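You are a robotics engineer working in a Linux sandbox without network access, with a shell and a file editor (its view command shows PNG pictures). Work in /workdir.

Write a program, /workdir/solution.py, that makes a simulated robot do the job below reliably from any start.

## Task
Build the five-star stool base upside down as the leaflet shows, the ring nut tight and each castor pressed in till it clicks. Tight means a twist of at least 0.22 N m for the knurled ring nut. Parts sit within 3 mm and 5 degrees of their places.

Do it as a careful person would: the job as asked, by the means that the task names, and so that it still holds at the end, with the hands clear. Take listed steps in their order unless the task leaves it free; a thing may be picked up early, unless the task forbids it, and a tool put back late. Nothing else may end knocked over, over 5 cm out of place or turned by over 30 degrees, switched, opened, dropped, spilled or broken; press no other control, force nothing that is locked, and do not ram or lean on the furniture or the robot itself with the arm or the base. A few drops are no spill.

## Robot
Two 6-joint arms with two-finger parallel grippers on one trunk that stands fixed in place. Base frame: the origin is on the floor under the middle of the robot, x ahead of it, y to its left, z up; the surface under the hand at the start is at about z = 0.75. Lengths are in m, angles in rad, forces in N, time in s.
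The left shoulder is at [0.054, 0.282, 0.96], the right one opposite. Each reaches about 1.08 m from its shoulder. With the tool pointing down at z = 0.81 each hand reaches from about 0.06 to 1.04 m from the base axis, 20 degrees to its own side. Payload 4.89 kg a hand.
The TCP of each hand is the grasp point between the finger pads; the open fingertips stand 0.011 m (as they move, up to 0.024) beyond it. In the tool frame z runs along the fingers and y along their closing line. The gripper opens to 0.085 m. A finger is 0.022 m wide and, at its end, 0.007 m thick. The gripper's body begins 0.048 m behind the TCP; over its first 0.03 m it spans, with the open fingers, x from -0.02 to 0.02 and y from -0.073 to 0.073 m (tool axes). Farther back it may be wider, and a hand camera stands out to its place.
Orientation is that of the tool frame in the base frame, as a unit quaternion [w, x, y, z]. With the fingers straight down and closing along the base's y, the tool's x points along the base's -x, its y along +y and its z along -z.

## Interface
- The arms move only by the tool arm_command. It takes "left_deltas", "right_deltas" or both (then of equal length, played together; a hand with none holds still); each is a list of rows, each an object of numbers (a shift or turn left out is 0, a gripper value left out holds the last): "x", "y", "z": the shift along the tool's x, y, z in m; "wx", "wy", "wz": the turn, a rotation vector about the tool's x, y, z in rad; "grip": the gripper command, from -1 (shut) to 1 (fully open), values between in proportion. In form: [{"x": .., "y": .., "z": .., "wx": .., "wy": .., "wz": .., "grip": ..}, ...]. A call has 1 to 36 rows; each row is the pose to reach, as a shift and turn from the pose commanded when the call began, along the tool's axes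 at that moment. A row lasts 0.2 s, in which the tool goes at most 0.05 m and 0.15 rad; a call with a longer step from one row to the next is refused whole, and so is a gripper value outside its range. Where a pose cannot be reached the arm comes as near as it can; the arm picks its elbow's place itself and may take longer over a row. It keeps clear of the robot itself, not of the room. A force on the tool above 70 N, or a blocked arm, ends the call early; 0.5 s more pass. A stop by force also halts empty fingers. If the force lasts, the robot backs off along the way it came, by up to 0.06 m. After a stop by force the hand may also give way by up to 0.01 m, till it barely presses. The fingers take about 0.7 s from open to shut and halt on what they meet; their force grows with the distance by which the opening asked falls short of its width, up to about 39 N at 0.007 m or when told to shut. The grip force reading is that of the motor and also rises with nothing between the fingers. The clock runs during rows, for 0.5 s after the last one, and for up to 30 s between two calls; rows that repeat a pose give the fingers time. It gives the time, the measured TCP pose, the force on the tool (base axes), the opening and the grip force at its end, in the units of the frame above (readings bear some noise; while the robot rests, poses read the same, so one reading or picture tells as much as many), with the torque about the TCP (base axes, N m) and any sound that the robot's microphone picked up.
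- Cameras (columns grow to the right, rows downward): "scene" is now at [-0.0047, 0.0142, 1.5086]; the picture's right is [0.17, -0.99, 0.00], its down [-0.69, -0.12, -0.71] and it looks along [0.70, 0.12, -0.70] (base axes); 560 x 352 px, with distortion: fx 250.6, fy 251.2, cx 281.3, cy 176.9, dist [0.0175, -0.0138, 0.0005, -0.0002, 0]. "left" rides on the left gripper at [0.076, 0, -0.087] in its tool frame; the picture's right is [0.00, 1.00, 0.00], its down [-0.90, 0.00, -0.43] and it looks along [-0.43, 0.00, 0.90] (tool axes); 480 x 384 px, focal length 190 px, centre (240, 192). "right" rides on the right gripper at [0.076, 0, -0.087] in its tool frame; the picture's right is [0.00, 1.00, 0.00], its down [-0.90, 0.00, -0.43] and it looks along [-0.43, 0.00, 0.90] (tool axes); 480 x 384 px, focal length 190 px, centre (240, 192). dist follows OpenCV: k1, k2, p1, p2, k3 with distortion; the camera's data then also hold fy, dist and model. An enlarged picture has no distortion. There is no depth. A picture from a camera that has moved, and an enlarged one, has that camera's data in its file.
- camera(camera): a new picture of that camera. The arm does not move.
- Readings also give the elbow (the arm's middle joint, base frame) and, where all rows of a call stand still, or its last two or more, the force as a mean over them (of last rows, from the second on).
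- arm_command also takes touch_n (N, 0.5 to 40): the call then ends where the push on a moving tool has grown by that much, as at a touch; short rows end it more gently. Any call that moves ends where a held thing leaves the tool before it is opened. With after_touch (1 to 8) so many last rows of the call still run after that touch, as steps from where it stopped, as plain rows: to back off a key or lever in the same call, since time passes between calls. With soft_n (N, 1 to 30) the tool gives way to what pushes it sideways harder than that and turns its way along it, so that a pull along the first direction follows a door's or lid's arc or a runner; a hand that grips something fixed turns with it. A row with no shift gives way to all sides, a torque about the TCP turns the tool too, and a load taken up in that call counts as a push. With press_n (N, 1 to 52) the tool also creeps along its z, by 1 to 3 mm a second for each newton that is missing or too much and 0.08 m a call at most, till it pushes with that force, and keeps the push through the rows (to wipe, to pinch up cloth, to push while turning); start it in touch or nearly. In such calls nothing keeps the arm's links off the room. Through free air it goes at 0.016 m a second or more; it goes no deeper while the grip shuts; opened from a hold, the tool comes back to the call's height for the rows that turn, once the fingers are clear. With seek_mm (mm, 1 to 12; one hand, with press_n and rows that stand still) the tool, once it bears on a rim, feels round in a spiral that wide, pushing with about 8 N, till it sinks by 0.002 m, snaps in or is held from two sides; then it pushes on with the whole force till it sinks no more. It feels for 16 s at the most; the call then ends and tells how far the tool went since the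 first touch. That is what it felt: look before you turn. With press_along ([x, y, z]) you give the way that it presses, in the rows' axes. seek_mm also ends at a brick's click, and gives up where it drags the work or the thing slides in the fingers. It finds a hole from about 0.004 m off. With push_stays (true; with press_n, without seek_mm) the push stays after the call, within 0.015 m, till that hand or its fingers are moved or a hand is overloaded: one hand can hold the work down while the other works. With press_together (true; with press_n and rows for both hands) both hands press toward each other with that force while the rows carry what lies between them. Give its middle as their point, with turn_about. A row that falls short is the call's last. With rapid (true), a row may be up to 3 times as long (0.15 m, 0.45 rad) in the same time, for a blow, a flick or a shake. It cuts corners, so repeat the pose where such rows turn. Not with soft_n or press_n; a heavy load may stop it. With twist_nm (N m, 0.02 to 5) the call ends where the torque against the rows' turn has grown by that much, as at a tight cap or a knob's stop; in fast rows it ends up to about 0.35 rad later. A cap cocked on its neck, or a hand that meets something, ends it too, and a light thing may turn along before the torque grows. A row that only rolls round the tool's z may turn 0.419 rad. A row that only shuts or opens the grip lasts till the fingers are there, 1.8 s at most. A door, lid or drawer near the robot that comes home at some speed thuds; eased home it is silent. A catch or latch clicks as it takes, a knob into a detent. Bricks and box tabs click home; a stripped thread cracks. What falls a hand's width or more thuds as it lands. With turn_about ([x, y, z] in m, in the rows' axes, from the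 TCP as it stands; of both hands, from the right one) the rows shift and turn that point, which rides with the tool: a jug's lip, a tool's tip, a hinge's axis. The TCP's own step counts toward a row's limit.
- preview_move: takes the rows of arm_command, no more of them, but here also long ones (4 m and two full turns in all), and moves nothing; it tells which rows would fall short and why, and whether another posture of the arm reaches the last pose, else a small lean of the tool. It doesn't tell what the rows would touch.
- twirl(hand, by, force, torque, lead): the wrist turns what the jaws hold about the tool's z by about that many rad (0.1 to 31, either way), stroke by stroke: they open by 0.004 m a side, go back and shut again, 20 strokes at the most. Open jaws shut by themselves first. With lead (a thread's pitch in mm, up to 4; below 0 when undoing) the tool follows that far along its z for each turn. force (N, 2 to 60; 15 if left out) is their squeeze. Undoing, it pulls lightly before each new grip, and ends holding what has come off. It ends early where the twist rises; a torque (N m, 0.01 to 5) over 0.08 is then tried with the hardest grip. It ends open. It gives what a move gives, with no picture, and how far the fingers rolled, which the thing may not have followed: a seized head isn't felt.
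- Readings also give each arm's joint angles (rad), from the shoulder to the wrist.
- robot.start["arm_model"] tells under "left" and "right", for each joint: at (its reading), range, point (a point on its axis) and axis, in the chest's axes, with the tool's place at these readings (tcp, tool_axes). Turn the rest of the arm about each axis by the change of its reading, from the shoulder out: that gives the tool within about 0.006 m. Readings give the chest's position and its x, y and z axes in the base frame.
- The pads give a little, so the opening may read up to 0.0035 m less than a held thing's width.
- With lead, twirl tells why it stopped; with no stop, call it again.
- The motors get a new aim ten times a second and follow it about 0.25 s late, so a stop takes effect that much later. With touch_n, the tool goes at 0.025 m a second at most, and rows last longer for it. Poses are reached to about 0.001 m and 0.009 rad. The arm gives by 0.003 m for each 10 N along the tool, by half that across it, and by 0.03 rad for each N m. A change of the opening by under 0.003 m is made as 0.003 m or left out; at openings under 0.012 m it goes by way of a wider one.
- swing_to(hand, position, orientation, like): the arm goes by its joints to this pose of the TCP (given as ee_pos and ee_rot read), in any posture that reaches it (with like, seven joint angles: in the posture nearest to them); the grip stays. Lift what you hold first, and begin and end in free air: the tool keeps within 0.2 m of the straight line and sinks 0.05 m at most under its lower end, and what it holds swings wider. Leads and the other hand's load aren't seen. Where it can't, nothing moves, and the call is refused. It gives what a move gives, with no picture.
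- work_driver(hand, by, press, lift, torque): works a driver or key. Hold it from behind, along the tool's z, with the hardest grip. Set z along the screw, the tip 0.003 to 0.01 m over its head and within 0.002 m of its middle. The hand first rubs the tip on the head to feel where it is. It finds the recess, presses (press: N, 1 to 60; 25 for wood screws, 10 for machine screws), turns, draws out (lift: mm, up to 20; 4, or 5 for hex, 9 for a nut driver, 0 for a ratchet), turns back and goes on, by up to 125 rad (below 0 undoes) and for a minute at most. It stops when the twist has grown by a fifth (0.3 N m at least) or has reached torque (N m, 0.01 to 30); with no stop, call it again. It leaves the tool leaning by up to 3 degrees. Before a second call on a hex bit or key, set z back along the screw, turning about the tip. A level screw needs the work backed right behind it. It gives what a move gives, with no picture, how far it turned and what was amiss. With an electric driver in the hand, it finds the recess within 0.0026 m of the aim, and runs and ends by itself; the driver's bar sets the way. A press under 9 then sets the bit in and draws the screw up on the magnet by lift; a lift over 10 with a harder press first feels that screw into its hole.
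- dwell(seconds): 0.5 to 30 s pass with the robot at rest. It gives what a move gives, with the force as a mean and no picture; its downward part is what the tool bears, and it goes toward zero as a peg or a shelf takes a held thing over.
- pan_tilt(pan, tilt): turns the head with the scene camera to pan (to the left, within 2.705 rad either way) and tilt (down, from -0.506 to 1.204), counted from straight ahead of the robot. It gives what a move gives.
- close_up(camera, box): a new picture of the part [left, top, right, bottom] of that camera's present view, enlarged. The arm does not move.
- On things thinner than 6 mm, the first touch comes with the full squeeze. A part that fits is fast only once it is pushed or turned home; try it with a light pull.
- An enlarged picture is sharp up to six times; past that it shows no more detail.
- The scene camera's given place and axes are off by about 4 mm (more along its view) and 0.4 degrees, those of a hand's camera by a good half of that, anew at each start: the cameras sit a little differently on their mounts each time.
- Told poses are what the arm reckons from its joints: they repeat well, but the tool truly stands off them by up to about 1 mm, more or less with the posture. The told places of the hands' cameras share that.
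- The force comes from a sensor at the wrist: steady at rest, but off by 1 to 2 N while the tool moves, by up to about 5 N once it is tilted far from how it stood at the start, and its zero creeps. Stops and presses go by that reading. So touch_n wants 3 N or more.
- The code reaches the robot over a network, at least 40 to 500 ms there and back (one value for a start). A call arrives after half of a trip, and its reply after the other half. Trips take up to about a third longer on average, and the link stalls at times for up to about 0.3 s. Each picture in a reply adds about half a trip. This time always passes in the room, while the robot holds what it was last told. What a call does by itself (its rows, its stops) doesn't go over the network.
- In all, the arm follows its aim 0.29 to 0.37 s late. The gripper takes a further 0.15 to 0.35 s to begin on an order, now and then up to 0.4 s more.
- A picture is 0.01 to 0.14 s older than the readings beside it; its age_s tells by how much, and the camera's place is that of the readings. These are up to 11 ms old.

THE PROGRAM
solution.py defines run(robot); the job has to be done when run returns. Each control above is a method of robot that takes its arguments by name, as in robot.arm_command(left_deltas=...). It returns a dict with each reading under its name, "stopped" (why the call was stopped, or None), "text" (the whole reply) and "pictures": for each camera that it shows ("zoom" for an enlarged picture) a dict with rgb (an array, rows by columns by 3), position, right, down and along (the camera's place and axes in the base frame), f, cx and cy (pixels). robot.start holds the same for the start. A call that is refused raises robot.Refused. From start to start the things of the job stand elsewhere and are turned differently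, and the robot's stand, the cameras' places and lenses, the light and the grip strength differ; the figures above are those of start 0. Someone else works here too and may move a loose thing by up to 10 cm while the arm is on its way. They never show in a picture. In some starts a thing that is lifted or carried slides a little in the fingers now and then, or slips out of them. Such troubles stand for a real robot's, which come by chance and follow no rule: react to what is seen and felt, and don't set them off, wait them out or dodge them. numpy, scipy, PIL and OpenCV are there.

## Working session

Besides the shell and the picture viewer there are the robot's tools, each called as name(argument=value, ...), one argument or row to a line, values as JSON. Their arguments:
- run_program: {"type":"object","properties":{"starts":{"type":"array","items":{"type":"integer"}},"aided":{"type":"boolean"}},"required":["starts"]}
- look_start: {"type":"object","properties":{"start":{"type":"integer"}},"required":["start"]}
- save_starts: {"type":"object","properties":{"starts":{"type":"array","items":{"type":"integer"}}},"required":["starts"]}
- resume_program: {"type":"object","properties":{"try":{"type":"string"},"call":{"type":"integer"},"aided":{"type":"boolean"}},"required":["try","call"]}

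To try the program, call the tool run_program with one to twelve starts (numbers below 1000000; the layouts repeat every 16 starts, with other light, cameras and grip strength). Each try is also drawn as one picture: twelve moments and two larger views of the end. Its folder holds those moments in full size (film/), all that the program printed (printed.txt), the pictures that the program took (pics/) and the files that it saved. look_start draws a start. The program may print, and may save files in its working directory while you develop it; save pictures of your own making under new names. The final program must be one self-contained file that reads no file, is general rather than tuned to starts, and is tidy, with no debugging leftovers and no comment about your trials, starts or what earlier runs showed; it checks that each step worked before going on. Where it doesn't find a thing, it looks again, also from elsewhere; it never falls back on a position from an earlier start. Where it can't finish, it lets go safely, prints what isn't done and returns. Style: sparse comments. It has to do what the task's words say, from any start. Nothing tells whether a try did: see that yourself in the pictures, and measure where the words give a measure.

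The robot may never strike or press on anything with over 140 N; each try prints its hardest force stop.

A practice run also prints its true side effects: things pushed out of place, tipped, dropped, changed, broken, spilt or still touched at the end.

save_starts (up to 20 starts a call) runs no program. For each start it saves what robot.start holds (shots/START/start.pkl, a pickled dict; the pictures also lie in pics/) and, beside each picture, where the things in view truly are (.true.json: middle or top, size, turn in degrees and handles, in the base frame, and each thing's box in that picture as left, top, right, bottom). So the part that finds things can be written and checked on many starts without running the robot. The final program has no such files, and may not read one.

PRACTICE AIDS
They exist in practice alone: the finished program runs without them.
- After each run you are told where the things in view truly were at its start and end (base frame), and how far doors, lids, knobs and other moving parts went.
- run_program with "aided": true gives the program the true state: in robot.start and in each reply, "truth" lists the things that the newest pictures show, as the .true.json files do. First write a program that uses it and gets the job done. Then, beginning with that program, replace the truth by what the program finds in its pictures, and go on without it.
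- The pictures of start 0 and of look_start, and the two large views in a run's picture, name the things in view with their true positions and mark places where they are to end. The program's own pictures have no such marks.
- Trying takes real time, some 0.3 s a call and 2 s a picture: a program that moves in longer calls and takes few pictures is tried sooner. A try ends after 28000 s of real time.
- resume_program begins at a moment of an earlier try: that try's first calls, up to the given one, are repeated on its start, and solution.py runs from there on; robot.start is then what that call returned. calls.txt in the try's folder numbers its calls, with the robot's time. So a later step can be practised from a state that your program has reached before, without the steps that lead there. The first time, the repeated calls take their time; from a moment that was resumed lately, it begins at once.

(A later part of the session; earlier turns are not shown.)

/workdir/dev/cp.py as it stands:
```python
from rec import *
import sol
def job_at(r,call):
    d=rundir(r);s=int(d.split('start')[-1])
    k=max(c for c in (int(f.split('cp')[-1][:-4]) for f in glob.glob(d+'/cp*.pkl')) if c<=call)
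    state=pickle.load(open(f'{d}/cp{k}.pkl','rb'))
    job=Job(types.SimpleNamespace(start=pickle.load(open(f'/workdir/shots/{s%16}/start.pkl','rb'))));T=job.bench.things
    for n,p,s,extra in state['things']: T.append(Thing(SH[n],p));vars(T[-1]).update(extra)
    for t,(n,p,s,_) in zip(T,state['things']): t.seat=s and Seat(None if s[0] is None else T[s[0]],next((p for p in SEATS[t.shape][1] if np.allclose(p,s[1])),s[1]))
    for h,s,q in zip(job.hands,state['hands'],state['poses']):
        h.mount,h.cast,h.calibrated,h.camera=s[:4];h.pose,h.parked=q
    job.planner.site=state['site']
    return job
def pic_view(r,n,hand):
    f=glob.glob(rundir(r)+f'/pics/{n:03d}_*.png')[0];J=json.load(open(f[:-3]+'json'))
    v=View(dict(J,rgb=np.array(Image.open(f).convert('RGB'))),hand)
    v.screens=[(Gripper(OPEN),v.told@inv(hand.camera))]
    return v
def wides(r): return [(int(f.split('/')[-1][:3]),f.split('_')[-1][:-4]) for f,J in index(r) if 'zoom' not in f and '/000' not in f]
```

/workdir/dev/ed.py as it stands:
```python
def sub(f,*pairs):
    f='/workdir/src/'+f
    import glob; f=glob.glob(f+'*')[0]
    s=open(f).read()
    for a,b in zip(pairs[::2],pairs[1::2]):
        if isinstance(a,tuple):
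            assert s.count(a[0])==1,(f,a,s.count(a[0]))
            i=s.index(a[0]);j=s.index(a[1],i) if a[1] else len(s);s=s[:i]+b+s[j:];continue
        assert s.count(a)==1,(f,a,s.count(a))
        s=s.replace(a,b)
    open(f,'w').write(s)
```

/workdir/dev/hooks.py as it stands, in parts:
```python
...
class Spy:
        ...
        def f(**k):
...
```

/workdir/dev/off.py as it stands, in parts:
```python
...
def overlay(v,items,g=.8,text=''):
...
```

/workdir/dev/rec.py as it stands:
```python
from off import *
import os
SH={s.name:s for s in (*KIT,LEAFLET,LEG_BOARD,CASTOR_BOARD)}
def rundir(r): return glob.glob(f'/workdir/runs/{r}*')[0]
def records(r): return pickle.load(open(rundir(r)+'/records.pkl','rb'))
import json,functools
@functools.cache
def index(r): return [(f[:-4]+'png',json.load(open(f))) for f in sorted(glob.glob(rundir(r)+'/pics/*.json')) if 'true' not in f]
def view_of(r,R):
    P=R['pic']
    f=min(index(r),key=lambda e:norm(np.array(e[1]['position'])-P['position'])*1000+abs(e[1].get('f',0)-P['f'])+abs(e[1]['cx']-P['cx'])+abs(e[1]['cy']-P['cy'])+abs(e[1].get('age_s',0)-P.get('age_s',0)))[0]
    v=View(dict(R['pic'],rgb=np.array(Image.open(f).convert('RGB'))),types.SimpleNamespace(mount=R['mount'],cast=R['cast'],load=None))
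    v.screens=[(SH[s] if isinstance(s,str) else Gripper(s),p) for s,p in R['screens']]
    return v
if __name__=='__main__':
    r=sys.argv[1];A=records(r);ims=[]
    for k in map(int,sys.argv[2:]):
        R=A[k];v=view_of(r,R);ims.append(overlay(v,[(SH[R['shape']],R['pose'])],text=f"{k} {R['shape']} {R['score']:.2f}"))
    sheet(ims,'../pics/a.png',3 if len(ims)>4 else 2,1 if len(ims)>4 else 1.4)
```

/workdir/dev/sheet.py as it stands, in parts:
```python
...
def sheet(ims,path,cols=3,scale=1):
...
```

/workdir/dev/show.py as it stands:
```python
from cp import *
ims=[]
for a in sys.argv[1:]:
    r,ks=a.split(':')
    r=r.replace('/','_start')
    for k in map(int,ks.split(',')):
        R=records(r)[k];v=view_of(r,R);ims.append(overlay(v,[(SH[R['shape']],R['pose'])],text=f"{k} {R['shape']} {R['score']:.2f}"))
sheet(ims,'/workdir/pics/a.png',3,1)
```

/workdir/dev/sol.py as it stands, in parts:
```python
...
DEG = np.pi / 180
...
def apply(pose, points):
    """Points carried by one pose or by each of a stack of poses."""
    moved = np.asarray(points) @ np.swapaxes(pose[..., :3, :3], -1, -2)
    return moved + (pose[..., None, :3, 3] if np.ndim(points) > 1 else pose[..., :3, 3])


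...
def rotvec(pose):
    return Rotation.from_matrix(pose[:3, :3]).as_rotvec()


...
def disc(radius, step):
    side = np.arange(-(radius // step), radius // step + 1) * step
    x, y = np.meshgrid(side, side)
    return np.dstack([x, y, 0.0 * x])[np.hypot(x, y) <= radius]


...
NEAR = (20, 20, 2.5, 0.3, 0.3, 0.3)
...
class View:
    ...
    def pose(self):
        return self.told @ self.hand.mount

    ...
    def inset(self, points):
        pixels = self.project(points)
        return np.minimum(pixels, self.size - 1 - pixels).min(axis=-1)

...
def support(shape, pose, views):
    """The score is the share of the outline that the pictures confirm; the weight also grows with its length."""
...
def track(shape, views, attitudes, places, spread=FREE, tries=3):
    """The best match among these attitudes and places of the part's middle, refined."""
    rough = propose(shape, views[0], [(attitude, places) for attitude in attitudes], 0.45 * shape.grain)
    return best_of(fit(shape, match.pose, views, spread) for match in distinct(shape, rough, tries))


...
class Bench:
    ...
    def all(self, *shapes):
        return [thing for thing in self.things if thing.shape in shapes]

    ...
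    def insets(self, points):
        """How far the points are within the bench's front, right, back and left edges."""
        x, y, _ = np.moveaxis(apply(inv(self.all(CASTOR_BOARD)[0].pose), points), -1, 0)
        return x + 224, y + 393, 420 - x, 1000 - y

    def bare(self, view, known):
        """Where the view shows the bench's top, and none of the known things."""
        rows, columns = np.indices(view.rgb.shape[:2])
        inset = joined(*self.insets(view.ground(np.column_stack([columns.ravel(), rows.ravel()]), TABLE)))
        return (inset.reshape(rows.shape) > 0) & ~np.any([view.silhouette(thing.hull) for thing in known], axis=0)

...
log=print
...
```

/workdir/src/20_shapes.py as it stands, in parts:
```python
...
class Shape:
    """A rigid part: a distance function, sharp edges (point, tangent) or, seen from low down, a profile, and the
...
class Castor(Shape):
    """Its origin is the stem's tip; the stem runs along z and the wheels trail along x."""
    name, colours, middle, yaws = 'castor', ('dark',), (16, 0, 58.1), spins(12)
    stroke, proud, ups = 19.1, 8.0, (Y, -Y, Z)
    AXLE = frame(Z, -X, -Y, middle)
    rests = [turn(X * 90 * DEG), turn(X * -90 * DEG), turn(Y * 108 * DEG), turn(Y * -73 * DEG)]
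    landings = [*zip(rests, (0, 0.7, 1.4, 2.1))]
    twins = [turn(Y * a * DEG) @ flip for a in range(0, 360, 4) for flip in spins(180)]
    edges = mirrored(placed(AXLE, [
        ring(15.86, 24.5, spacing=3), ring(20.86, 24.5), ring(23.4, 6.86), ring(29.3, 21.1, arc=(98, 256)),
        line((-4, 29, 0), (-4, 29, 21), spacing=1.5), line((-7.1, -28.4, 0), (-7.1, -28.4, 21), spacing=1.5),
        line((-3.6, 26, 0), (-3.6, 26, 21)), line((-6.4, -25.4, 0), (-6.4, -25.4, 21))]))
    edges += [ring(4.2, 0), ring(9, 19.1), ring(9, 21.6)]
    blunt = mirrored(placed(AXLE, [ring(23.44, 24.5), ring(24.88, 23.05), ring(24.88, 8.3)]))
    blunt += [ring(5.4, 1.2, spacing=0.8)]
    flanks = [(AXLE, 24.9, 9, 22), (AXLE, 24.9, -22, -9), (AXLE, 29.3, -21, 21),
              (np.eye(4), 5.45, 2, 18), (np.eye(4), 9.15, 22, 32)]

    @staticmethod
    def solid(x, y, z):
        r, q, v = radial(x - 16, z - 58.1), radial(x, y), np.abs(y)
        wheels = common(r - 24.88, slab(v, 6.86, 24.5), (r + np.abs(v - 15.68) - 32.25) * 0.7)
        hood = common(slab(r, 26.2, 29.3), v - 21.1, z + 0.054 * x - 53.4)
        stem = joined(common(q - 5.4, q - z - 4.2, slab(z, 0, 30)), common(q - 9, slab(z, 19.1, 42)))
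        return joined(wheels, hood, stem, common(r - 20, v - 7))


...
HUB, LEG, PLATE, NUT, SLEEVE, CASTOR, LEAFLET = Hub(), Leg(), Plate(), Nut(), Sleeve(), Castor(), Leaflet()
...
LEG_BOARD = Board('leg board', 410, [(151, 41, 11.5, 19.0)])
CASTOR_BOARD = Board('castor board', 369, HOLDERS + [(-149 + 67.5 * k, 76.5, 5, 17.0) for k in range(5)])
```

run_program(
  starts=[20,9],
)

```text
start 20: the program ran to its end; ended at 600 s after 301 calls; force stops 0; side effects: none; picture: runs/028_start20/film.png
truly, at the start (base frame, m): slotted hub middle [0.722, 0.17, 0.783], turned 45.0 degrees; aluminium leg middle [0.631, 0.547, 0.777], turned -87.0 degrees; nylon sleeve middle [0.647, -0.109, 0.771], turned -91.0 degrees; aluminium leg middle [0.687, 0.55, 0.777], turned -87.0 degrees; nylon sleeve middle [0.736, -0.064, 0.771], turned -96.0 degrees; aluminium leg middle [0.743, 0.553, 0.777], turned -87.0 degrees; nylon sleeve middle [0.728, 0.01, 0.759], turned -175.0 degrees; aluminium leg middle [0.799, 0.557, 0.777], turned -87.0 degrees; aluminium leg middle [0.855, 0.56, 0.777], turned -87.0 degrees; nylon sleeve middle [0.841, -0.027, 0.771], turned 49.0 degrees; retaining plate middle [0.943, 0.611, 0.767], turned -87.0 degrees; push-in castor middle [0.595, -0.209, 0.783], turned -14.0 degrees; push-in castor middle [0.713, -0.13, 0.785], turned 36.0 degrees; push-in castor middle [0.795, -0.203, 0.783], turned -1.0 degrees; push-in castor middle [0.866, -0.117, 0.785], turned 175.0 degrees; push-in castor middle [0.962, -0.151, 0.776], turned -76.0 degrees
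truly, at the end (base frame, m): slotted hub middle [0.723, 0.219, 0.783], turned 19.0 degrees; aluminium leg middle [0.627, 0.284, 0.768], turned 145.0 degrees; nylon sleeve middle [0.647, -0.109, 0.771], turned -91.0 degrees; aluminium leg middle [0.843, 0.216, 0.768], turned 0.0 degrees; nylon sleeve middle [0.736, -0.064, 0.771], turned -96.0 degrees; aluminium leg middle [0.763, 0.103, 0.768], turned -71.0 degrees; nylon sleeve middle [0.728, 0.01, 0.759], turned -175.0 degrees; aluminium leg middle [0.627, 0.145, 0.768], turned -144.0 degrees; nylon sleeve middle [0.976, -0.074, 0.762], turned 18.0 degrees; aluminium leg middle [0.758, 0.33, 0.768], turned 74.0 degrees; nylon sleeve middle [0.841, -0.027, 0.771], turned 49.0 degrees; retaining plate middle [0.943, 0.611, 0.767], turned -87.0 degrees; push-in castor middle [0.595, -0.209, 0.783], turned -14.0 degrees; push-in castor middle [0.713, -0.13, 0.785], turned 36.0 degrees; push-in castor middle [0.795, -0.203, 0.783], turned -1.0 degrees; push-in castor middle [0.866, -0.117, 0.785], turned 175.0 degrees
Trying again: toppled.
Trying again: toppled.
Trying again: toppled.

start 9: the program ran to its end; ended at 645 s after 316 calls; force stops 0; side effects: none; picture: runs/028_start9/film.png
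truly, at the start (base frame, m): slotted hub middle [0.759, 0.28, 0.783], turned -71.0 degrees; aluminium leg middle [0.599, 0.576, 0.777], turned -91.0 degrees; nylon sleeve middle [0.568, -0.227, 0.762], turned 180.0 degrees; aluminium leg middle [0.655, 0.574, 0.777], turned -91.0 degrees; nylon sleeve middle [0.764, -0.092, 0.771], turned 123.0 degrees; aluminium leg middle [0.711, 0.573, 0.777], turned -91.0 degrees; nylon sleeve middle [0.707, -0.024, 0.771], turned -139.0 degrees; aluminium leg middle [0.767, 0.572, 0.777], turned -91.0 degrees; nylon sleeve middle [0.794, 0.103, 0.762], turned -21.0 degrees; aluminium leg middle [0.823, 0.57, 0.777], turned -91.0 degrees; nylon sleeve middle [0.821, -0.017, 0.771], turned 165.0 degrees; retaining plate middle [0.979, 0.609, 0.765], turned -75.0 degrees; push-in castor middle [0.636, -0.188, 0.783], turned 55.0 degrees; push-in castor middle [0.712, -0.127, 0.783], turned -57.0 degrees; push-in castor middle [0.809, -0.202, 0.783], turned -67.0 degrees; push-in castor middle [0.82, -0.113, 0.803], turned -90.0 degrees
truly, at the end (base frame, m): slotted hub middle [0.744, 0.252, 0.783], turned -71.0 degrees; aluminium leg middle [0.806, 0.351, 0.768], turned 58.0 degrees; nylon sleeve middle [0.568, -0.227, 0.762], turned 180.0 degrees; aluminium leg middle [0.629, 0.211, 0.768], turned -161.0 degrees; nylon sleeve middle [0.764, -0.092, 0.771], turned 123.0 degrees; aluminium leg middle [0.672, 0.348, 0.768], turned 124.0 degrees; nylon sleeve middle [0.707, -0.024, 0.771], turned -139.0 degrees; aluminium leg middle [0.854, 0.212, 0.768], turned -20.0 degrees; nylon sleeve middle [0.794, 0.103, 0.762], turned -21.0 degrees; aluminium leg middle [0.739, 0.131, 0.768], turned -92.0 degrees; nylon sleeve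 middle [0.821, -0.017, 0.771], turned 165.0 degrees; retaining plate middle [0.979, 0.609, 0.765], turned -75.0 degrees; push-in castor middle [0.636, -0.188, 0.783], turned 55.0 degrees; push-in castor middle [0.712, -0.127, 0.783], turned -57.0 degrees; push-in castor middle [0.809, -0.202, 0.783], turned -67.0 degrees; push-in castor middle [0.82, -0.113, 0.803], turned -90.0 degrees
Trying again: toppled.
Trying again: toppled.
Trying again: toppled.
```

```bash
cd /workdir && for d in runs/028*; do echo "== $d"; grep "TOPPLED\|cand 1 leg\|carry leg\|  lay\|SETBACK\|leant\|blocked\|EXTRA\|see.*leg.*tilt [1-9][0-9]" $d/log.txt | awk '/carry leg/{f=1} f' | cut -c1-130 | head -36; done
```

```text
== runs/028_start20
[98 t232 c190] carry leg left cost 4.89 [854.49 559.43 786.86] to spot [982.82 401.17 762.18] tilts 4.0 54.0
[104 t244 c191]   see#47 leg 0.83 moved [ 0.96 -0.12 -1.24] [0.04 0.9  0.38] at [984.04 401.43 781.08] tilt 57.54
[104 t244 c191]   lay 0 [0.01 0.64 0.52]
[112 t256 c199]   cand 1 leg [875. 340. 765.] 101 0.75
[113 t256 c199]   see#50 leg 0.68 moved [-1.49  2.14  2.79] [ 5.69 10.41 -0.36] at [977.84 404.49 767.43] tilt 90.0
[113 t256 c199] TOPPLED
[113 t256 c199] SETBACK toppled
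[129 t279 c221]   cand 1 leg [875. 340. 765.] 101 0.69
[130 t279 c222]   see#52 leg 0.66 moved [-2.25  1.76  3.9 ] [ 5.18 10.09 -0.36] at [976.65 404.15 768.62] tilt 90.0
[134 t314 c224]   see#53 leg 0.74 moved [ 1.05  1.72 -0.38] [-0.96  1.88 -0.11] at [977.75 405.62 763.79] tilt 89.38
[134 t314 c226] carry leg left cost 10.29 [873.57 343.7  768.24] to spot [848.96 261.28 757.4 ] tilts 5.74 53.0
[140 t330 c227]   see#54 leg 0.74 moved [ 1.67 -1.39 -2.89] [-1.31  1.62 -4.46] at [844.51 267.51 778.9 ] tilt 31.22
[140 t330 c227]   lay 0 [-1.2   1.55 -4.63]
[149 t347 c230]   see#56 leg 0.2 moved [-6.99  9.51 -1.32] [11.27 15.87  0.53] at [838.6  270.44 756.24] tilt 19.46
[154 t357 c232] carry leg left cost 0.63 [873.14 336.14 777.26] to seat [723.68 213.28 750.  ] tilts 0.0 0.0
[170 t384 c235] carry leg left cost 0.61 [798.34 555.92 786.46] to seat [723.12 215.47 749.33] tilts 0.0 0.0
[189 t412 c239] carry leg left cost 5.09 [686.43 549.24 786.77] to spot [815.95 234.3  762.18] tilts 4.0 54.0
[195 t427 c239]   see#73 leg 0.81 moved [ 0.38 -0.79 -1.42] [-0.34  0.41 -0.49] at [814.81 233.26 780.74] tilt 57.71
[195 t427 c239]   lay 0 [ 0.04  0.37 -0.55]
[202 t436 c241] TOPPLED
[202 t436 c241] SETBACK toppled
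[221 t464 c244] carry leg left cost 6.68 [902.59 311.84 776.99] to seat [724.19 213.66 748.59] tilts 0.0 0.0
[238 t490 c247] carry leg left cost 0.67 [742.63 552.62 786.54] to seat [723.94 215.02 748.56] tilts 0.0 0.0
[254 t518 c251] carry leg left cost 4.39 [630.69 546.37 786.54] to spot [962.16 424.84 762.18] tilts 4.0 54.0
[260 t529 c252]   see#92 leg 0.78 moved [ 0.02 -0.19 -0.46] [-0.08 -0.15  0.36] at [961.7  425.09 781.62] tilt 58.02
[260 t529 c252]   lay 0 [ 0.09 -0.08  0.27]
[267 t540 c254] TOPPLED
[267 t540 c254] SETBACK toppled
[286 t572 c257] carry leg left cost 7.25 [906.35 322.27 777.74] to seat [724.17 214.14 748.51] tilts 30.0 30.0
== runs/028_start9
[84 t179 c68] carry leg left cost 4.97 [598.69 576.5  786.29] to spot [1039.15  374.88  762.18] tilts 4.0 54.0
[90 t191 c69]   see#33 leg 0.87 moved [-0.08 -0.84 -0.86] [0.16 0.46 0.23] at [1038.54  374.19  782.08] tilt 57.45
[90 t191 c69]   lay 0 [0.29 0.48 0.28]
[97 t204 c71]   see#34 leg 0.33 moved [ 5.08 -2.37  0.69] [-1.14  0.98  3.71] at [868.39 218.4  747.63] tilt 10.47
[97 t204 c76]   cand 1 leg [933. 314. 763.] 103 0.79
[98 t204 c76]   see#35 leg 0.73 moved [-2.69  1.57  3.87] [ 7.64 10.22  0.04] at [1033.77  379.23  767.32] tilt 90.0
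[98 t204 c76] TOPPLED
[98 t204 c76] SETBACK toppled
[117 t242 c81]   see#36 leg 0.81 moved [ 0.43  0.16 -2.08] [-0.   -0.   -0.08] at [1034.29  379.24  765.24] tilt 90.0
[117 t242 c83] carry leg left cost 10.86 [931.17 315.41 765.24] to spot [865.29 294.99 757.4 ] tilts 6.0 53.0
[123 t260 c83]   see#37 leg 0.81 moved [ 0.12  0.2  -0.76] [-1.97 -0.11 -2.11] at [863.1  297.88 778.68] tilt 29.56
[123 t260 c83]   lay 0 [-1.85 -0.18 -2.28]
[132 t278 c86] carry leg left cost 0.61 [945.76 380.17 776.91] to seat [740.41 247.67 750.  ] tilts 0.0 0.0
[148 t304 c88]   see#46 leg 0.25 moved [-31.05  -0.91  10.48] [20.76  7.71 -8.06] at [809.11 687.31 814.16] tilt 22.13
[153 t317 c90] carry leg left cost 0.67 [873.81 561.86 785.78] to seat [740.   248.67 749.1 ] tilts 0.0 0.0
[169 t344 c94] carry leg left cost 5.59 [654.57 575.08 786.24] to spot [872.27 208.   762.18] tilts 4.0 54.0
[175 t360 c95]   see#56 leg 0.82 moved [-0.03 -0.19 -1.05] [-0.78  0.19 -0.06] at [873.32 207.4  783.47] tilt 58.41
[175 t360 c95]   lay 0 [-0.83  0.25  0.2 ]
[181 t370 c101]   cand 1 leg [932. 315. 765.] 101 0.84
[182 t370 c101]   see#57 leg 0.81 moved [-1.41  1.46  2.06] [ 7.45  7.55 -0.27] at [868.55 212.13 766.74] tilt 90.0
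[182 t370 c101] TOPPLED
[182 t370 c101] SETBACK toppled
[203 t415 c113]   see#62 leg 0.8 moved [-0.34  0.13 -1.85] [-0.    0.    0.14] at [868.46 212.11 764.89] tilt 90.0
[203 t415 c116] carry leg left cost 10.21 [930.2  316.5  764.89] to spot [805.29 161.47 757.4 ] tilts 6.0 53.0
[209 t429 c116]   see#63 leg 0.84 moved [ 0.44 -0.42 -1.22] [-1.62  0.46  0.1 ] at [805.8  160.5  774.46] tilt 32.29
[209 t429 c116]   lay 0 [-1.59  0.22 -0.07]
[218 t447 c119] carry leg left cost 0.78 [766.66 572.27 786.  ] to seat [741.72 249.58 748.58] tilts 0.0 0.0
[234 t475 c122] carry leg left cost 1.02 [710.64 573.47 786.  ] to seat [741.59 249.64 748.55] tilts 0.0 0.0
[251 t510 c125] carry leg left cost 5.35 [887.71  77.09 777.25] to spot [1039.15  374.88  762.18] tilts 4.0 54.0
[257 t522 c125]   see#80 leg 0.84 moved [ 0.4  -0.17 -0.39] [-0.19  0.34  0.36] at [1039.61  375.3   782.26] tilt 57.75
[257 t522 c125]   lay 0 [0.02 0.34 0.28]
[264 t534 c133]   cand 1 leg [933. 314. 764.] 102 0.79
[265 t534 c134]   see#82 leg 0.71 moved [-2.25  2.    3.85] [ 7.25  9.93 -0.04] at [1036.04  376.85  767.39] tilt 90.0
[265 t534 c134] TOPPLED
[265 t534 c134] SETBACK toppled
[286 t585 c148]   see#89 leg 0.76 moved [ 0.17  0.77 -0.46] [-0.72  1.43 -0.01] at [1036.18  377.58  763.54] tilt 89.54
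```

```bash
cd /workdir && awk '/mount left/{f=1} /carry leg/{exit} f' runs/028_start20/log.txt | grep -v "see#.* 0.[89]" | cut -c1-150 | head -60
```

```text
[37 t94 c34] mount left [-0.06 -2.79  2.41] [-0.39  0.13  0.07] 0.96 [724.2  165.68 749.48]
[50 t106 c36]   cand 0 leg board [795. 554. 759.] 0 0.91
[50 t106 c37]   cand 0 castor board [ 751. -125.  759.] 0 0.76
[50 t106 c38]   cand 0 leaflet [1074.  170.  767.] 0 0.95
[50 t106 c45]   cand 0 leg [853. 557. 789.] 1 0.84
[51 t106 c46]   see#12 leg 0.75 moved [-0.33 -0.08  0.66] [0.28 1.39 0.28] at [846.1  674.62 761.84] tilt 0.0
[51 t106 c46]   cand 0 leg [798. 554. 790.] 2 0.83
[52 t106 c46]   see#13 leg 0.78 moved [ 0.04 -0.01  0.14] [0.26 1.72 0.35] at [790.74 671.47 762.05] tilt 0.0
[52 t106 c46]   cand 0 leg [687. 548. 789.] 0 0.83
[53 t106 c47]   cand 0 leg [633. 544. 789.] 6 0.81
[54 t106 c47]   cand 0 leg [743. 551. 790.] 1 0.72
[55 t106 c50]   cand 0 hub [724. 163. 786.] 1 0.89
[56 t106 c60]   cand 0 castor [ 795. -222.  782.] 90 0.85
[57 t106 c61]   cand 0 castor [ 723. -145.  782.] 91 0.82
[58 t106 c62]   cand 0 castor [ 591. -227.  783.] 90 0.79
[59 t106 c62]   cand 0 castor [ 867. -102.  782.] 92 0.79
[60 t106 c63]   cand 0 castor [ 944. -157.  786.] 78 0.5
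[61 t106 c65]   see#22 castor 0.49 moved [-0.57 -0.44 -0.14] [ 97.51   1.47 145.51] at [ 897.96 -151.74  824.77] tilt 145.32
[61 t106 c65]   cand 0 castor [ 933. -157.  786.] 70 0.41
[62 t106 c66]   see#23 castor 0.54 moved [14.78 -1.31 -0.46] [ -0.45 -23.62   0.03] at [ 916.95 -158.07  734.1 ] tilt 46.36
[62 t106 c66]   cand 0 castor [537. -66. 775.] 107 0.41
[63 t106 c68]   see#24 castor 0.44 moved [ 1.03  7.7  -0.33] [ 5.45 -0.71  5.26] at [535.69 -10.19 811.14] tilt 112.23
[63 t106 c68]   cand 0 castor [537. -68. 775.] 105 0.4
[64 t106 c69]   see#25 castor 0.41 moved [ 1.11  8.32 -0.25] [-10.16  -0.1    4.53] at [ 539.68 -105.6   814.24] tilt 115.5
[64 t106 c69]   cand 0 castor [ 907. -153.  784.] 110 0.37
[65 t106 c70]   see#26 castor 0.32 moved [2.34 0.13 0.26] [ 0.27 -2.16 -0.34] at [ 858.79 -152.58  817.27] tilt 107.91
[65 t106 c75]   cand 0 castor [ 944. -157.  786.] 78 0.5
[66 t106 c76]   see#27 castor 0.53 moved [-1.22 -0.35 -0.36] [-1.45 20.11 -4.82] at [ 983.55 -162.9   741.49] tilt 57.97
[66 t106 c76]   cand 0 castor [ 933. -157.  786.] 70 0.41
[67 t106 c78]   see#28 castor 0.55 moved [14.51 -1.26 -0.2 ] [ -0.54 -23.81   0.34] at [ 916.85 -158.32  734.26] tilt 46.17
[67 t106 c78]   cand 0 castor [537. -66. 775.] 107 0.41
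[68 t106 c80]   see#29 castor 0.41 moved [  0.68 -19.88   0.49] [-134.67    1.2    -4.85] at [542.99 -98.63 716.58] tilt 28.44
[68 t106 c80]   cand 0 castor [537. -68. 775.] 105 0.4
[69 t106 c81]   see#30 castor 0.44 moved [-0.09  1.74  0.49] [  -2.95 -125.86 -127.97] at [539.07 -35.01 724.26] tilt 16.31
[69 t106 c83]   cand 0 retaining plate [943. 607. 769.] 1 0.9
[70 t106 c84]   cand 0 ring nut [949. 464. 766.] 1 0.91
[71 t106 c88]   cand 0 sleeve [ 646. -112.  774.] 1 0.95
[72 t106 c88]   cand 0 sleeve [726.  10. 761.] 80 0.91
[73 t106 c88]   see#34 sleeve 0.73 moved [ 0.2   0.06 -0.12] [-0.06  0.54 -0.4 ] at [727.09  -4.59 757.98] tilt 80.39
[73 t106 c88]   cand 0 sleeve [840. -30. 774.] 1 0.87
[74 t106 c88]   cand 0 sleeve [735. -66. 774.] 1 0.87
[75 t106 c89]   cand 0 sleeve [973. -77. 765.] 1 0.87
[76 t106 c180]   cand 1 castor [ 946. -157.  786.] 30 0.49
[77 t106 c181]   see#38 castor 0.52 moved [-0.52 -0.41  0.23] [-2.09  6.56 -4.43] at [ 983.37 -163.    739.7 ] tilt 23.81
[77 t106 c182]   cand 1 castor [ 541. -132.  776.] 104 0.49
[78 t106 c182]   see#39 castor 0.41 moved [-0.02  0.49 -0.3 ] [0.22 0.03 0.38] at [538.78 -78.73 805.26] tilt 104.25
[78 t106 c182]   cand 1 castor [ 540. -104.  776.] 101 0.45
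[79 t106 c183]   cand 1 castor [540. -96. 776.] 102 0.45
[80 t106 c184]   see#41 castor 0.47 moved [-0.23  7.49 -0.68] [ -6.5  178.12 -24.55] at [538.95 -44.86 733.84] tilt 62.1
[80 t106 c184]   cand 1 castor [ 943. -156.  786.] 36 0.41
[81 t106 c186]   cand 1 castor [ 928. -154.  817.] 6 0.37
[82 t106 c186]   see#43 castor 0.44 moved [-12.12   0.08  -0.89] [ 23.47 -28.84   8.03] at [ 939.65 -146.72  761.03] tilt 31.6
[82 t106 c187] site [722.59 214.53 750.  ] 0.0 1.19
[86 t213 c188] carry hub left cost 0.2 [724.07 165.82 784.8 ] to spot [722.59 214.53 750.  ] tilts 0.0 0.0
[89 t219 c188]   grip 44.0 44.8 [-0.5  0.2  0.9]
[92 t223 c188]   lay 0 [-0.01 -0.07 -0.32]
```

```bash
cd /workdir/dev && export OMP_NUM_THREADS=1 OPENBLAS_NUM_THREADS=1; grep -A1 "cand . castor \[ 9" ../runs/027_start20/log.txt ../runs/025_start20/log.txt | head -6 | cut -c1-190; python3 show.py 028/20:22,23,38 027/20:22
```

```text
../runs/027_start20/log.txt:[60 t94 c42]   cand 0 castor [ 946. -158.  775.] 90 0.58
../runs/027_start20/log.txt-[61 t94 c43]   see#22 castor 0.79 moved [ 1.68 -0.16  5.11] [ 0.77 22.18 -2.75] at [ 995.94 -128.63  759.46] tilt 68.43
--
../runs/025_start20/log.txt:[60 t104 c66]   cand 0 castor [ 946. -158.  774.] 90 0.53
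../runs/025_start20/log.txt-[61 t104 c68]   see#22 castor 0.81 moved [ 1.87 -0.1   4.88] [ 0.38 22.7  -2.6 ] at [ 996.35 -128.44  759.17] tilt 68.48
```

View /workdir/pics/a.png

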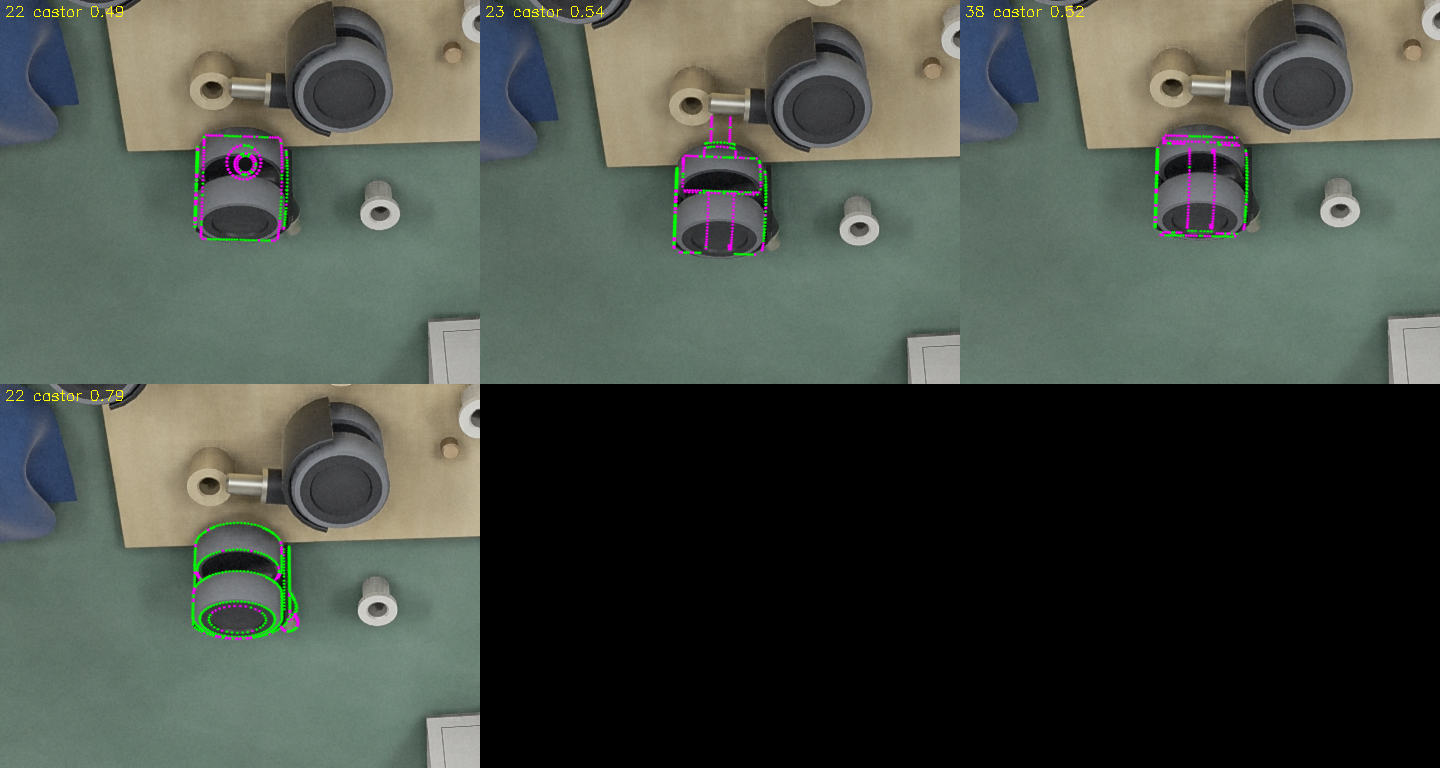

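```bash
cd /workdir/dev && export OMP_NUM_THREADS=1 OPENBLAS_NUM_THREADS=1; cat > t10.py <<'EOF'
from cp import *
ims=[]
for r,ks in ('028_start20',(22,23,26,24,41)),:
    for k in ks:
        R=records(r)[k];job=job_at(r,100);v=view_of(r,R);sh=SH[R['shape']];t=time.time()
        mid=apply(R['before'],sh.middle)
        m=track(sh,[v],[y@q for q in sh.tumbles for y in sh.yaws],mid+disc(5*sh.grain,0.8*sh.grain),NEAR,8)
        print(k,m.score,m.weight,support(sh,R['pose'],[v])[1:],time.time()-t)
        im=overlay(v,[(sh,m.pose)],text=f"{k} {m.score:.2f}")
        b=job.bench.bare(v,job.bench.all(LEAFLET)); im[~b,0]=200
        ims.append(im)
sheet(ims,'/workdir/pics/a.png',3,1)
EOF
python3 t10.py
```

```text
22 0.4269870609981516 62.912527559298525 (np.float64(0.48699763593380613), np.float64(50.95177136387623)) 2.6621220111846924
23 0.4257602862254025 65.98155680147491 (np.float64(0.535377358490566), np.float64(62.77021066746542)) 1.970062255859375
26 0.3295774647887324 17.997973350130955 (np.float64(0.32), np.float64(16.66825671961924)) 2.0432944297790527
24 0.45498783454987834 30.1826501097105 (np.float64(0.43902439024390244), np.float64(26.972922600075268)) 1.8106019496917725
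41 0.4326241134751773 27.82315346727385 (np.float64(0.4704370179948586), np.float64(29.847057237243963)) 1.2559561729431152
```

View /workdir/pics/a.png

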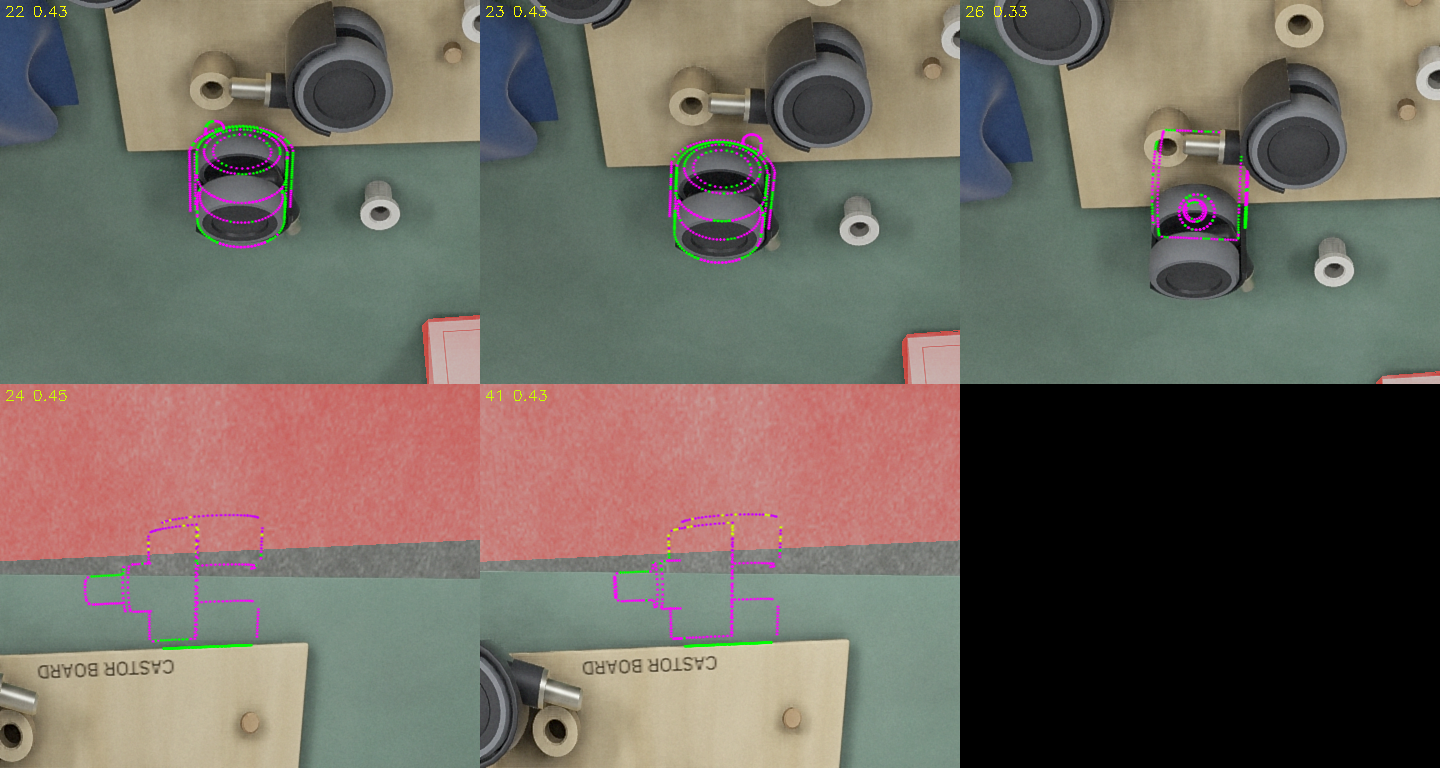

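```bash
cd /workdir/dev && export OMP_NUM_THREADS=1 OPENBLAS_NUM_THREADS=1; cat > t11.py <<'EOF'
from cp import *
for d in sorted(glob.glob('/workdir/runs/02[1-8]*')):
    r=d.split('/')[-1]
    c=sorted(int(f.split('cp')[-1][:-4]) for f in glob.glob(d+'/cp*.pkl'))
    if not c: continue
    j=job_at(r,c[0]); o=[]
    for b in j.bench.all(LEG_BOARD,CASTOR_BOARD,LEAFLET): o+= [b.pose[:2,3].round(), round(rotvec(b.pose)[2]/DEG,1)]
    print(r,*o,[l.split()[-1] for l in open(d+'/log.txt') if 'cand' in l and 'board' in l][:6])
EOF
python3 t11.py | sort -t t -k3 | cut -c1-150
```

```text
025_start12 [774. 477.] 0.4 [ 760. -215.] -0.1 [1087.   80.] 3.9 ['0.98', '0.79', '0.97', '0.65']
022_start12 [774. 477.] 0.4 [ 760. -216.] -0.1 [1088.   80.] 4.0 ['0.98', '0.8', '0.97', '0.81']
022_start14 [776. 678.] -1.0 [761. -15.] -0.1 [1065.  301.] -8.0 ['0.8', '0.84', '0.83', '0.85']
022_start15 [773. 574.] -0.1 [ 760. -116.] -0.0 [1052.  234.] -8.1 ['0.94', '0.85', '0.94', '0.85']
027_start20 [793. 553.] 3.2 [ 751. -125.] 2.3 [1064.  168.] 5.0 ['0.92', '0.76', '0.93', '0.76']
025_start20 [794. 553.] 3.1 [ 751. -125.] 2.3 [1065.  170.] 4.9 ['0.92', '0.77', '0.92', '0.76']
026_start20 [794. 553.] 3.2 [ 750. -124.] 2.4 [1064.  169.] 5.0 ['0.92', '0.76', '0.91', '0.77']
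028_start20 [795. 554.] 3.2 [ 751. -125.] 2.4 [1064.  169.] 5.0 ['0.92', '0.76', '0.91', '0.76']
021_start20 [795. 554.] 3.3 [ 751. -125.] 2.3 [1064.  169.] 4.9 ['0.91', '0.77', '0.93', '0.76']
026_start22 [790. 555.] 3.8 [ 750. -118.] 3.8 [1080.  219.] -6.0 ['0.91', '0.8', '0.92', '0.77']
021_start22 [790. 555.] 3.8 [ 750. -118.] 4.0 [1081.  218.] -6.0 ['0.92', '0.78', '0.93', '0.78']
025_start22 [790. 555.] 3.8 [ 751. -119.] 3.9 [1080.  219.] -6.1 ['0.91', '0.8', '0.93', '0.78']
023_start24 [791. 629.] 0.5 [759. -63.] 0.2 [1054.  244.] 8.6 ['0.85', '0.78', '0.85', '0.77']
021_start24 [796. 629.] 0.4 [759. -63.] 0.1 [1054.  243.] 8.5 ['0.85', '0.79', '0.86', '0.76']
023_start32 [771. 526.] -0.1 [ 747. -162.] -1.2 [1074.  270.] -9.8 ['0.96', '0.74', '0.97', '0.77']
022_start32 [771. 526.] -0.2 [ 747. -162.] -1.2 [1074.  271.] -9.7 ['0.97', '0.75', '0.96', '0.77']
022_start45 [790. 561.] 0.3 [ 758. -116.] 0.4 [1063.  131.] -0.9 ['0.93', '0.83', '0.93', '0.82']
021_start49 [790. 571.] -3.5 [ 759. -116.] 0.0 [1075.  299.] 0.3 ['0.95', '0.81', '0.96', '0.79']
022_start5 [784. 454.] 2.4 [ 758. -215.] -0.1 [1076.  191.] 16.1 ['0.91', '0.78', '0.93', '0.76']
021_start50 [771. 477.] 0.0 [ 759. -215.] -0.0 [1084.  119.] -9.6 ['0.96', '0.75', '0.96', '0.74']
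025_start51 [771. 574.] -0.1 [ 763. -117.] 4.1 [1050.  182.] 12.0 ['0.97', '0.87', '0.96', '0.86']
021_start51 [771. 575.] -0.0 [ 763. -117.] 4.1 [1051.  182.] 12.0 ['0.96', '0.88', '0.96', '0.86']
021_start58 [774. 557.] 1.6 [ 759. -117.] 0.0 [1033.  194.] 5.4 ['0.96', '0.84', '0.95', '0.85']
023_start59 [782. 575.] -1.4 [ 758. -116.] -0.2 [1073.  172.] 0.5 ['0.94', '0.72', '0.94', '0.84']
021_start59 [782. 575.] -1.6 [ 758. -116.] -0.2 [1074.  173.] 0.6 ['0.94', '0.73', '0.93', '0.85']
022_start7 [773. 527.] 0.2 [ 761. -163.] 0.1 [1063.   82.] -1.3 ['0.97', '0.81', '0.97', '0.82']
028_start9 [757. 571.] -1.5 [ 761. -115.] 0.1 [1070.  180.] 2.6 ['0.86', '0.76', '0.86', '0.75']
026_start9 [762. 571.] -1.4 [ 760. -116.] -0.1 [1069.  181.] 2.6 ['0.86', '0.78', '0.86', '0.78']
022_start9 [763. 571.] -1.4 [ 760. -114.] 0.1 [1070.  180.] 2.7 ['0.84', '0.78', '0.86', '0.77']
025_start9 [763. 571.] -1.5 [ 760. -114.] 0.1 [1070.  180.] 2.6 ['0.84', '0.78', '0.87', '0.78']
027_start9 [763. 571.] -1.5 [ 761. -114.] 0.0 [1070.  180.] 2.5 ['0.84', '0.78', '0.86', '0.8']
```

```bash
cd /workdir/dev && cat > e1.py <<'EOF'
from ed import sub
sub('20', "    landings = [*zip(rests, (0, 0.7, 1.4, 2.1))]\n", "    landings = [*zip(rests, (0, 0.7, 1.4, 2.1))]\n    tumbles = [*map(inv, Shape.tumbles)]\n")
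sub('40', "np.moveaxis(apply(inv(self.all(CASTOR_BOARD)[0].pose), points), -1, 0)", "np.moveaxis(points - self.all(CASTOR_BOARD)[0].middle, -1, 0)",
"(inset.reshape(rows.shape) > 0)", "(inset.reshape(rows.shape) > 14)")
EOF
python3 e1.py; export OMP_NUM_THREADS=1 OPENBLAS_NUM_THREADS=1; python3 t10.py; cat t8.py
```

```text
22 0.8076225045372051 282.2905853539514 (np.float64(0.48699763593380613), np.float64(50.95177136387623)) 4.3335583209991455
23 0.8163636363636364 292.1868270335487 (np.float64(0.535377358490566), np.float64(62.77021066746542)) 2.168189764022827
26 0.3898305084745763 22.622305990731103 (np.float64(0.32), np.float64(16.66825671961924)) 1.9477777481079102
24 0.22095671981776766 12.058468851077404 (np.float64(0.43902439024390244), np.float64(26.972922600075268)) 3.9689271450042725
41 0.49142857142857144 26.459374860354572 (np.float64(0.4704370179948586), np.float64(29.847057237243963)) 1.2955615520477295
from cp import *
import re,multiprocessing as mp
def one(r):
    L=open(rundir(r)+'/log.txt').read().split('\n');A=records(r);out=[];T=[]
    for i,l in enumerate(L):
        if ' cand ' in l and 'board' not in l and 'leaflet' not in l and (m:=re.search(r'see#(\d+)',L[i+1])):
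            k=int(m[1]);R=A[k];v=view_of(r,R);sh=SH[R['shape']]
            if R['score']<.66: continue
            b=Bench();b.things=[Thing(s,p) for s,p in v.screens[1:]];t=Thing(sh,R['before'])
            t0=time.process_time();m=b.match(t,v,NEAR);T.append(time.process_time()-t0);a,o=tilt_of(m.pose)/DEG,tilt_of(R['pose'])/DEG
            if apart(sh,m.pose,R['pose'])>8 or m.score<.73 or 6<a<30: out.append(f'{r} #{k} {sh.name} before {tilt_of(R["before"])/DEG:.0f} new {m.score:.2f}/{m.weight:.0f} {a:.0f} old {R["score"]:.2f}/{support(sh,R["pose"],[v]).weight:.0f} {o:.0f} apart {apart(sh,m.pose,R["pose"]):.1f}')
    return out,sum(T)
if __name__=='__main__':
    cv2.setNumThreads(1);TT=[]
    for o,t in mp.Pool(2).imap(one,[d.split('/')[-1] for a in sys.argv[1:] for d in sorted(glob.glob(f'/workdir/runs/{a}*'))]):
        TT.append(round(t))
        if o: print('\n'.join(o).replace('_start','/'),flush=True)
    print(TT)
```

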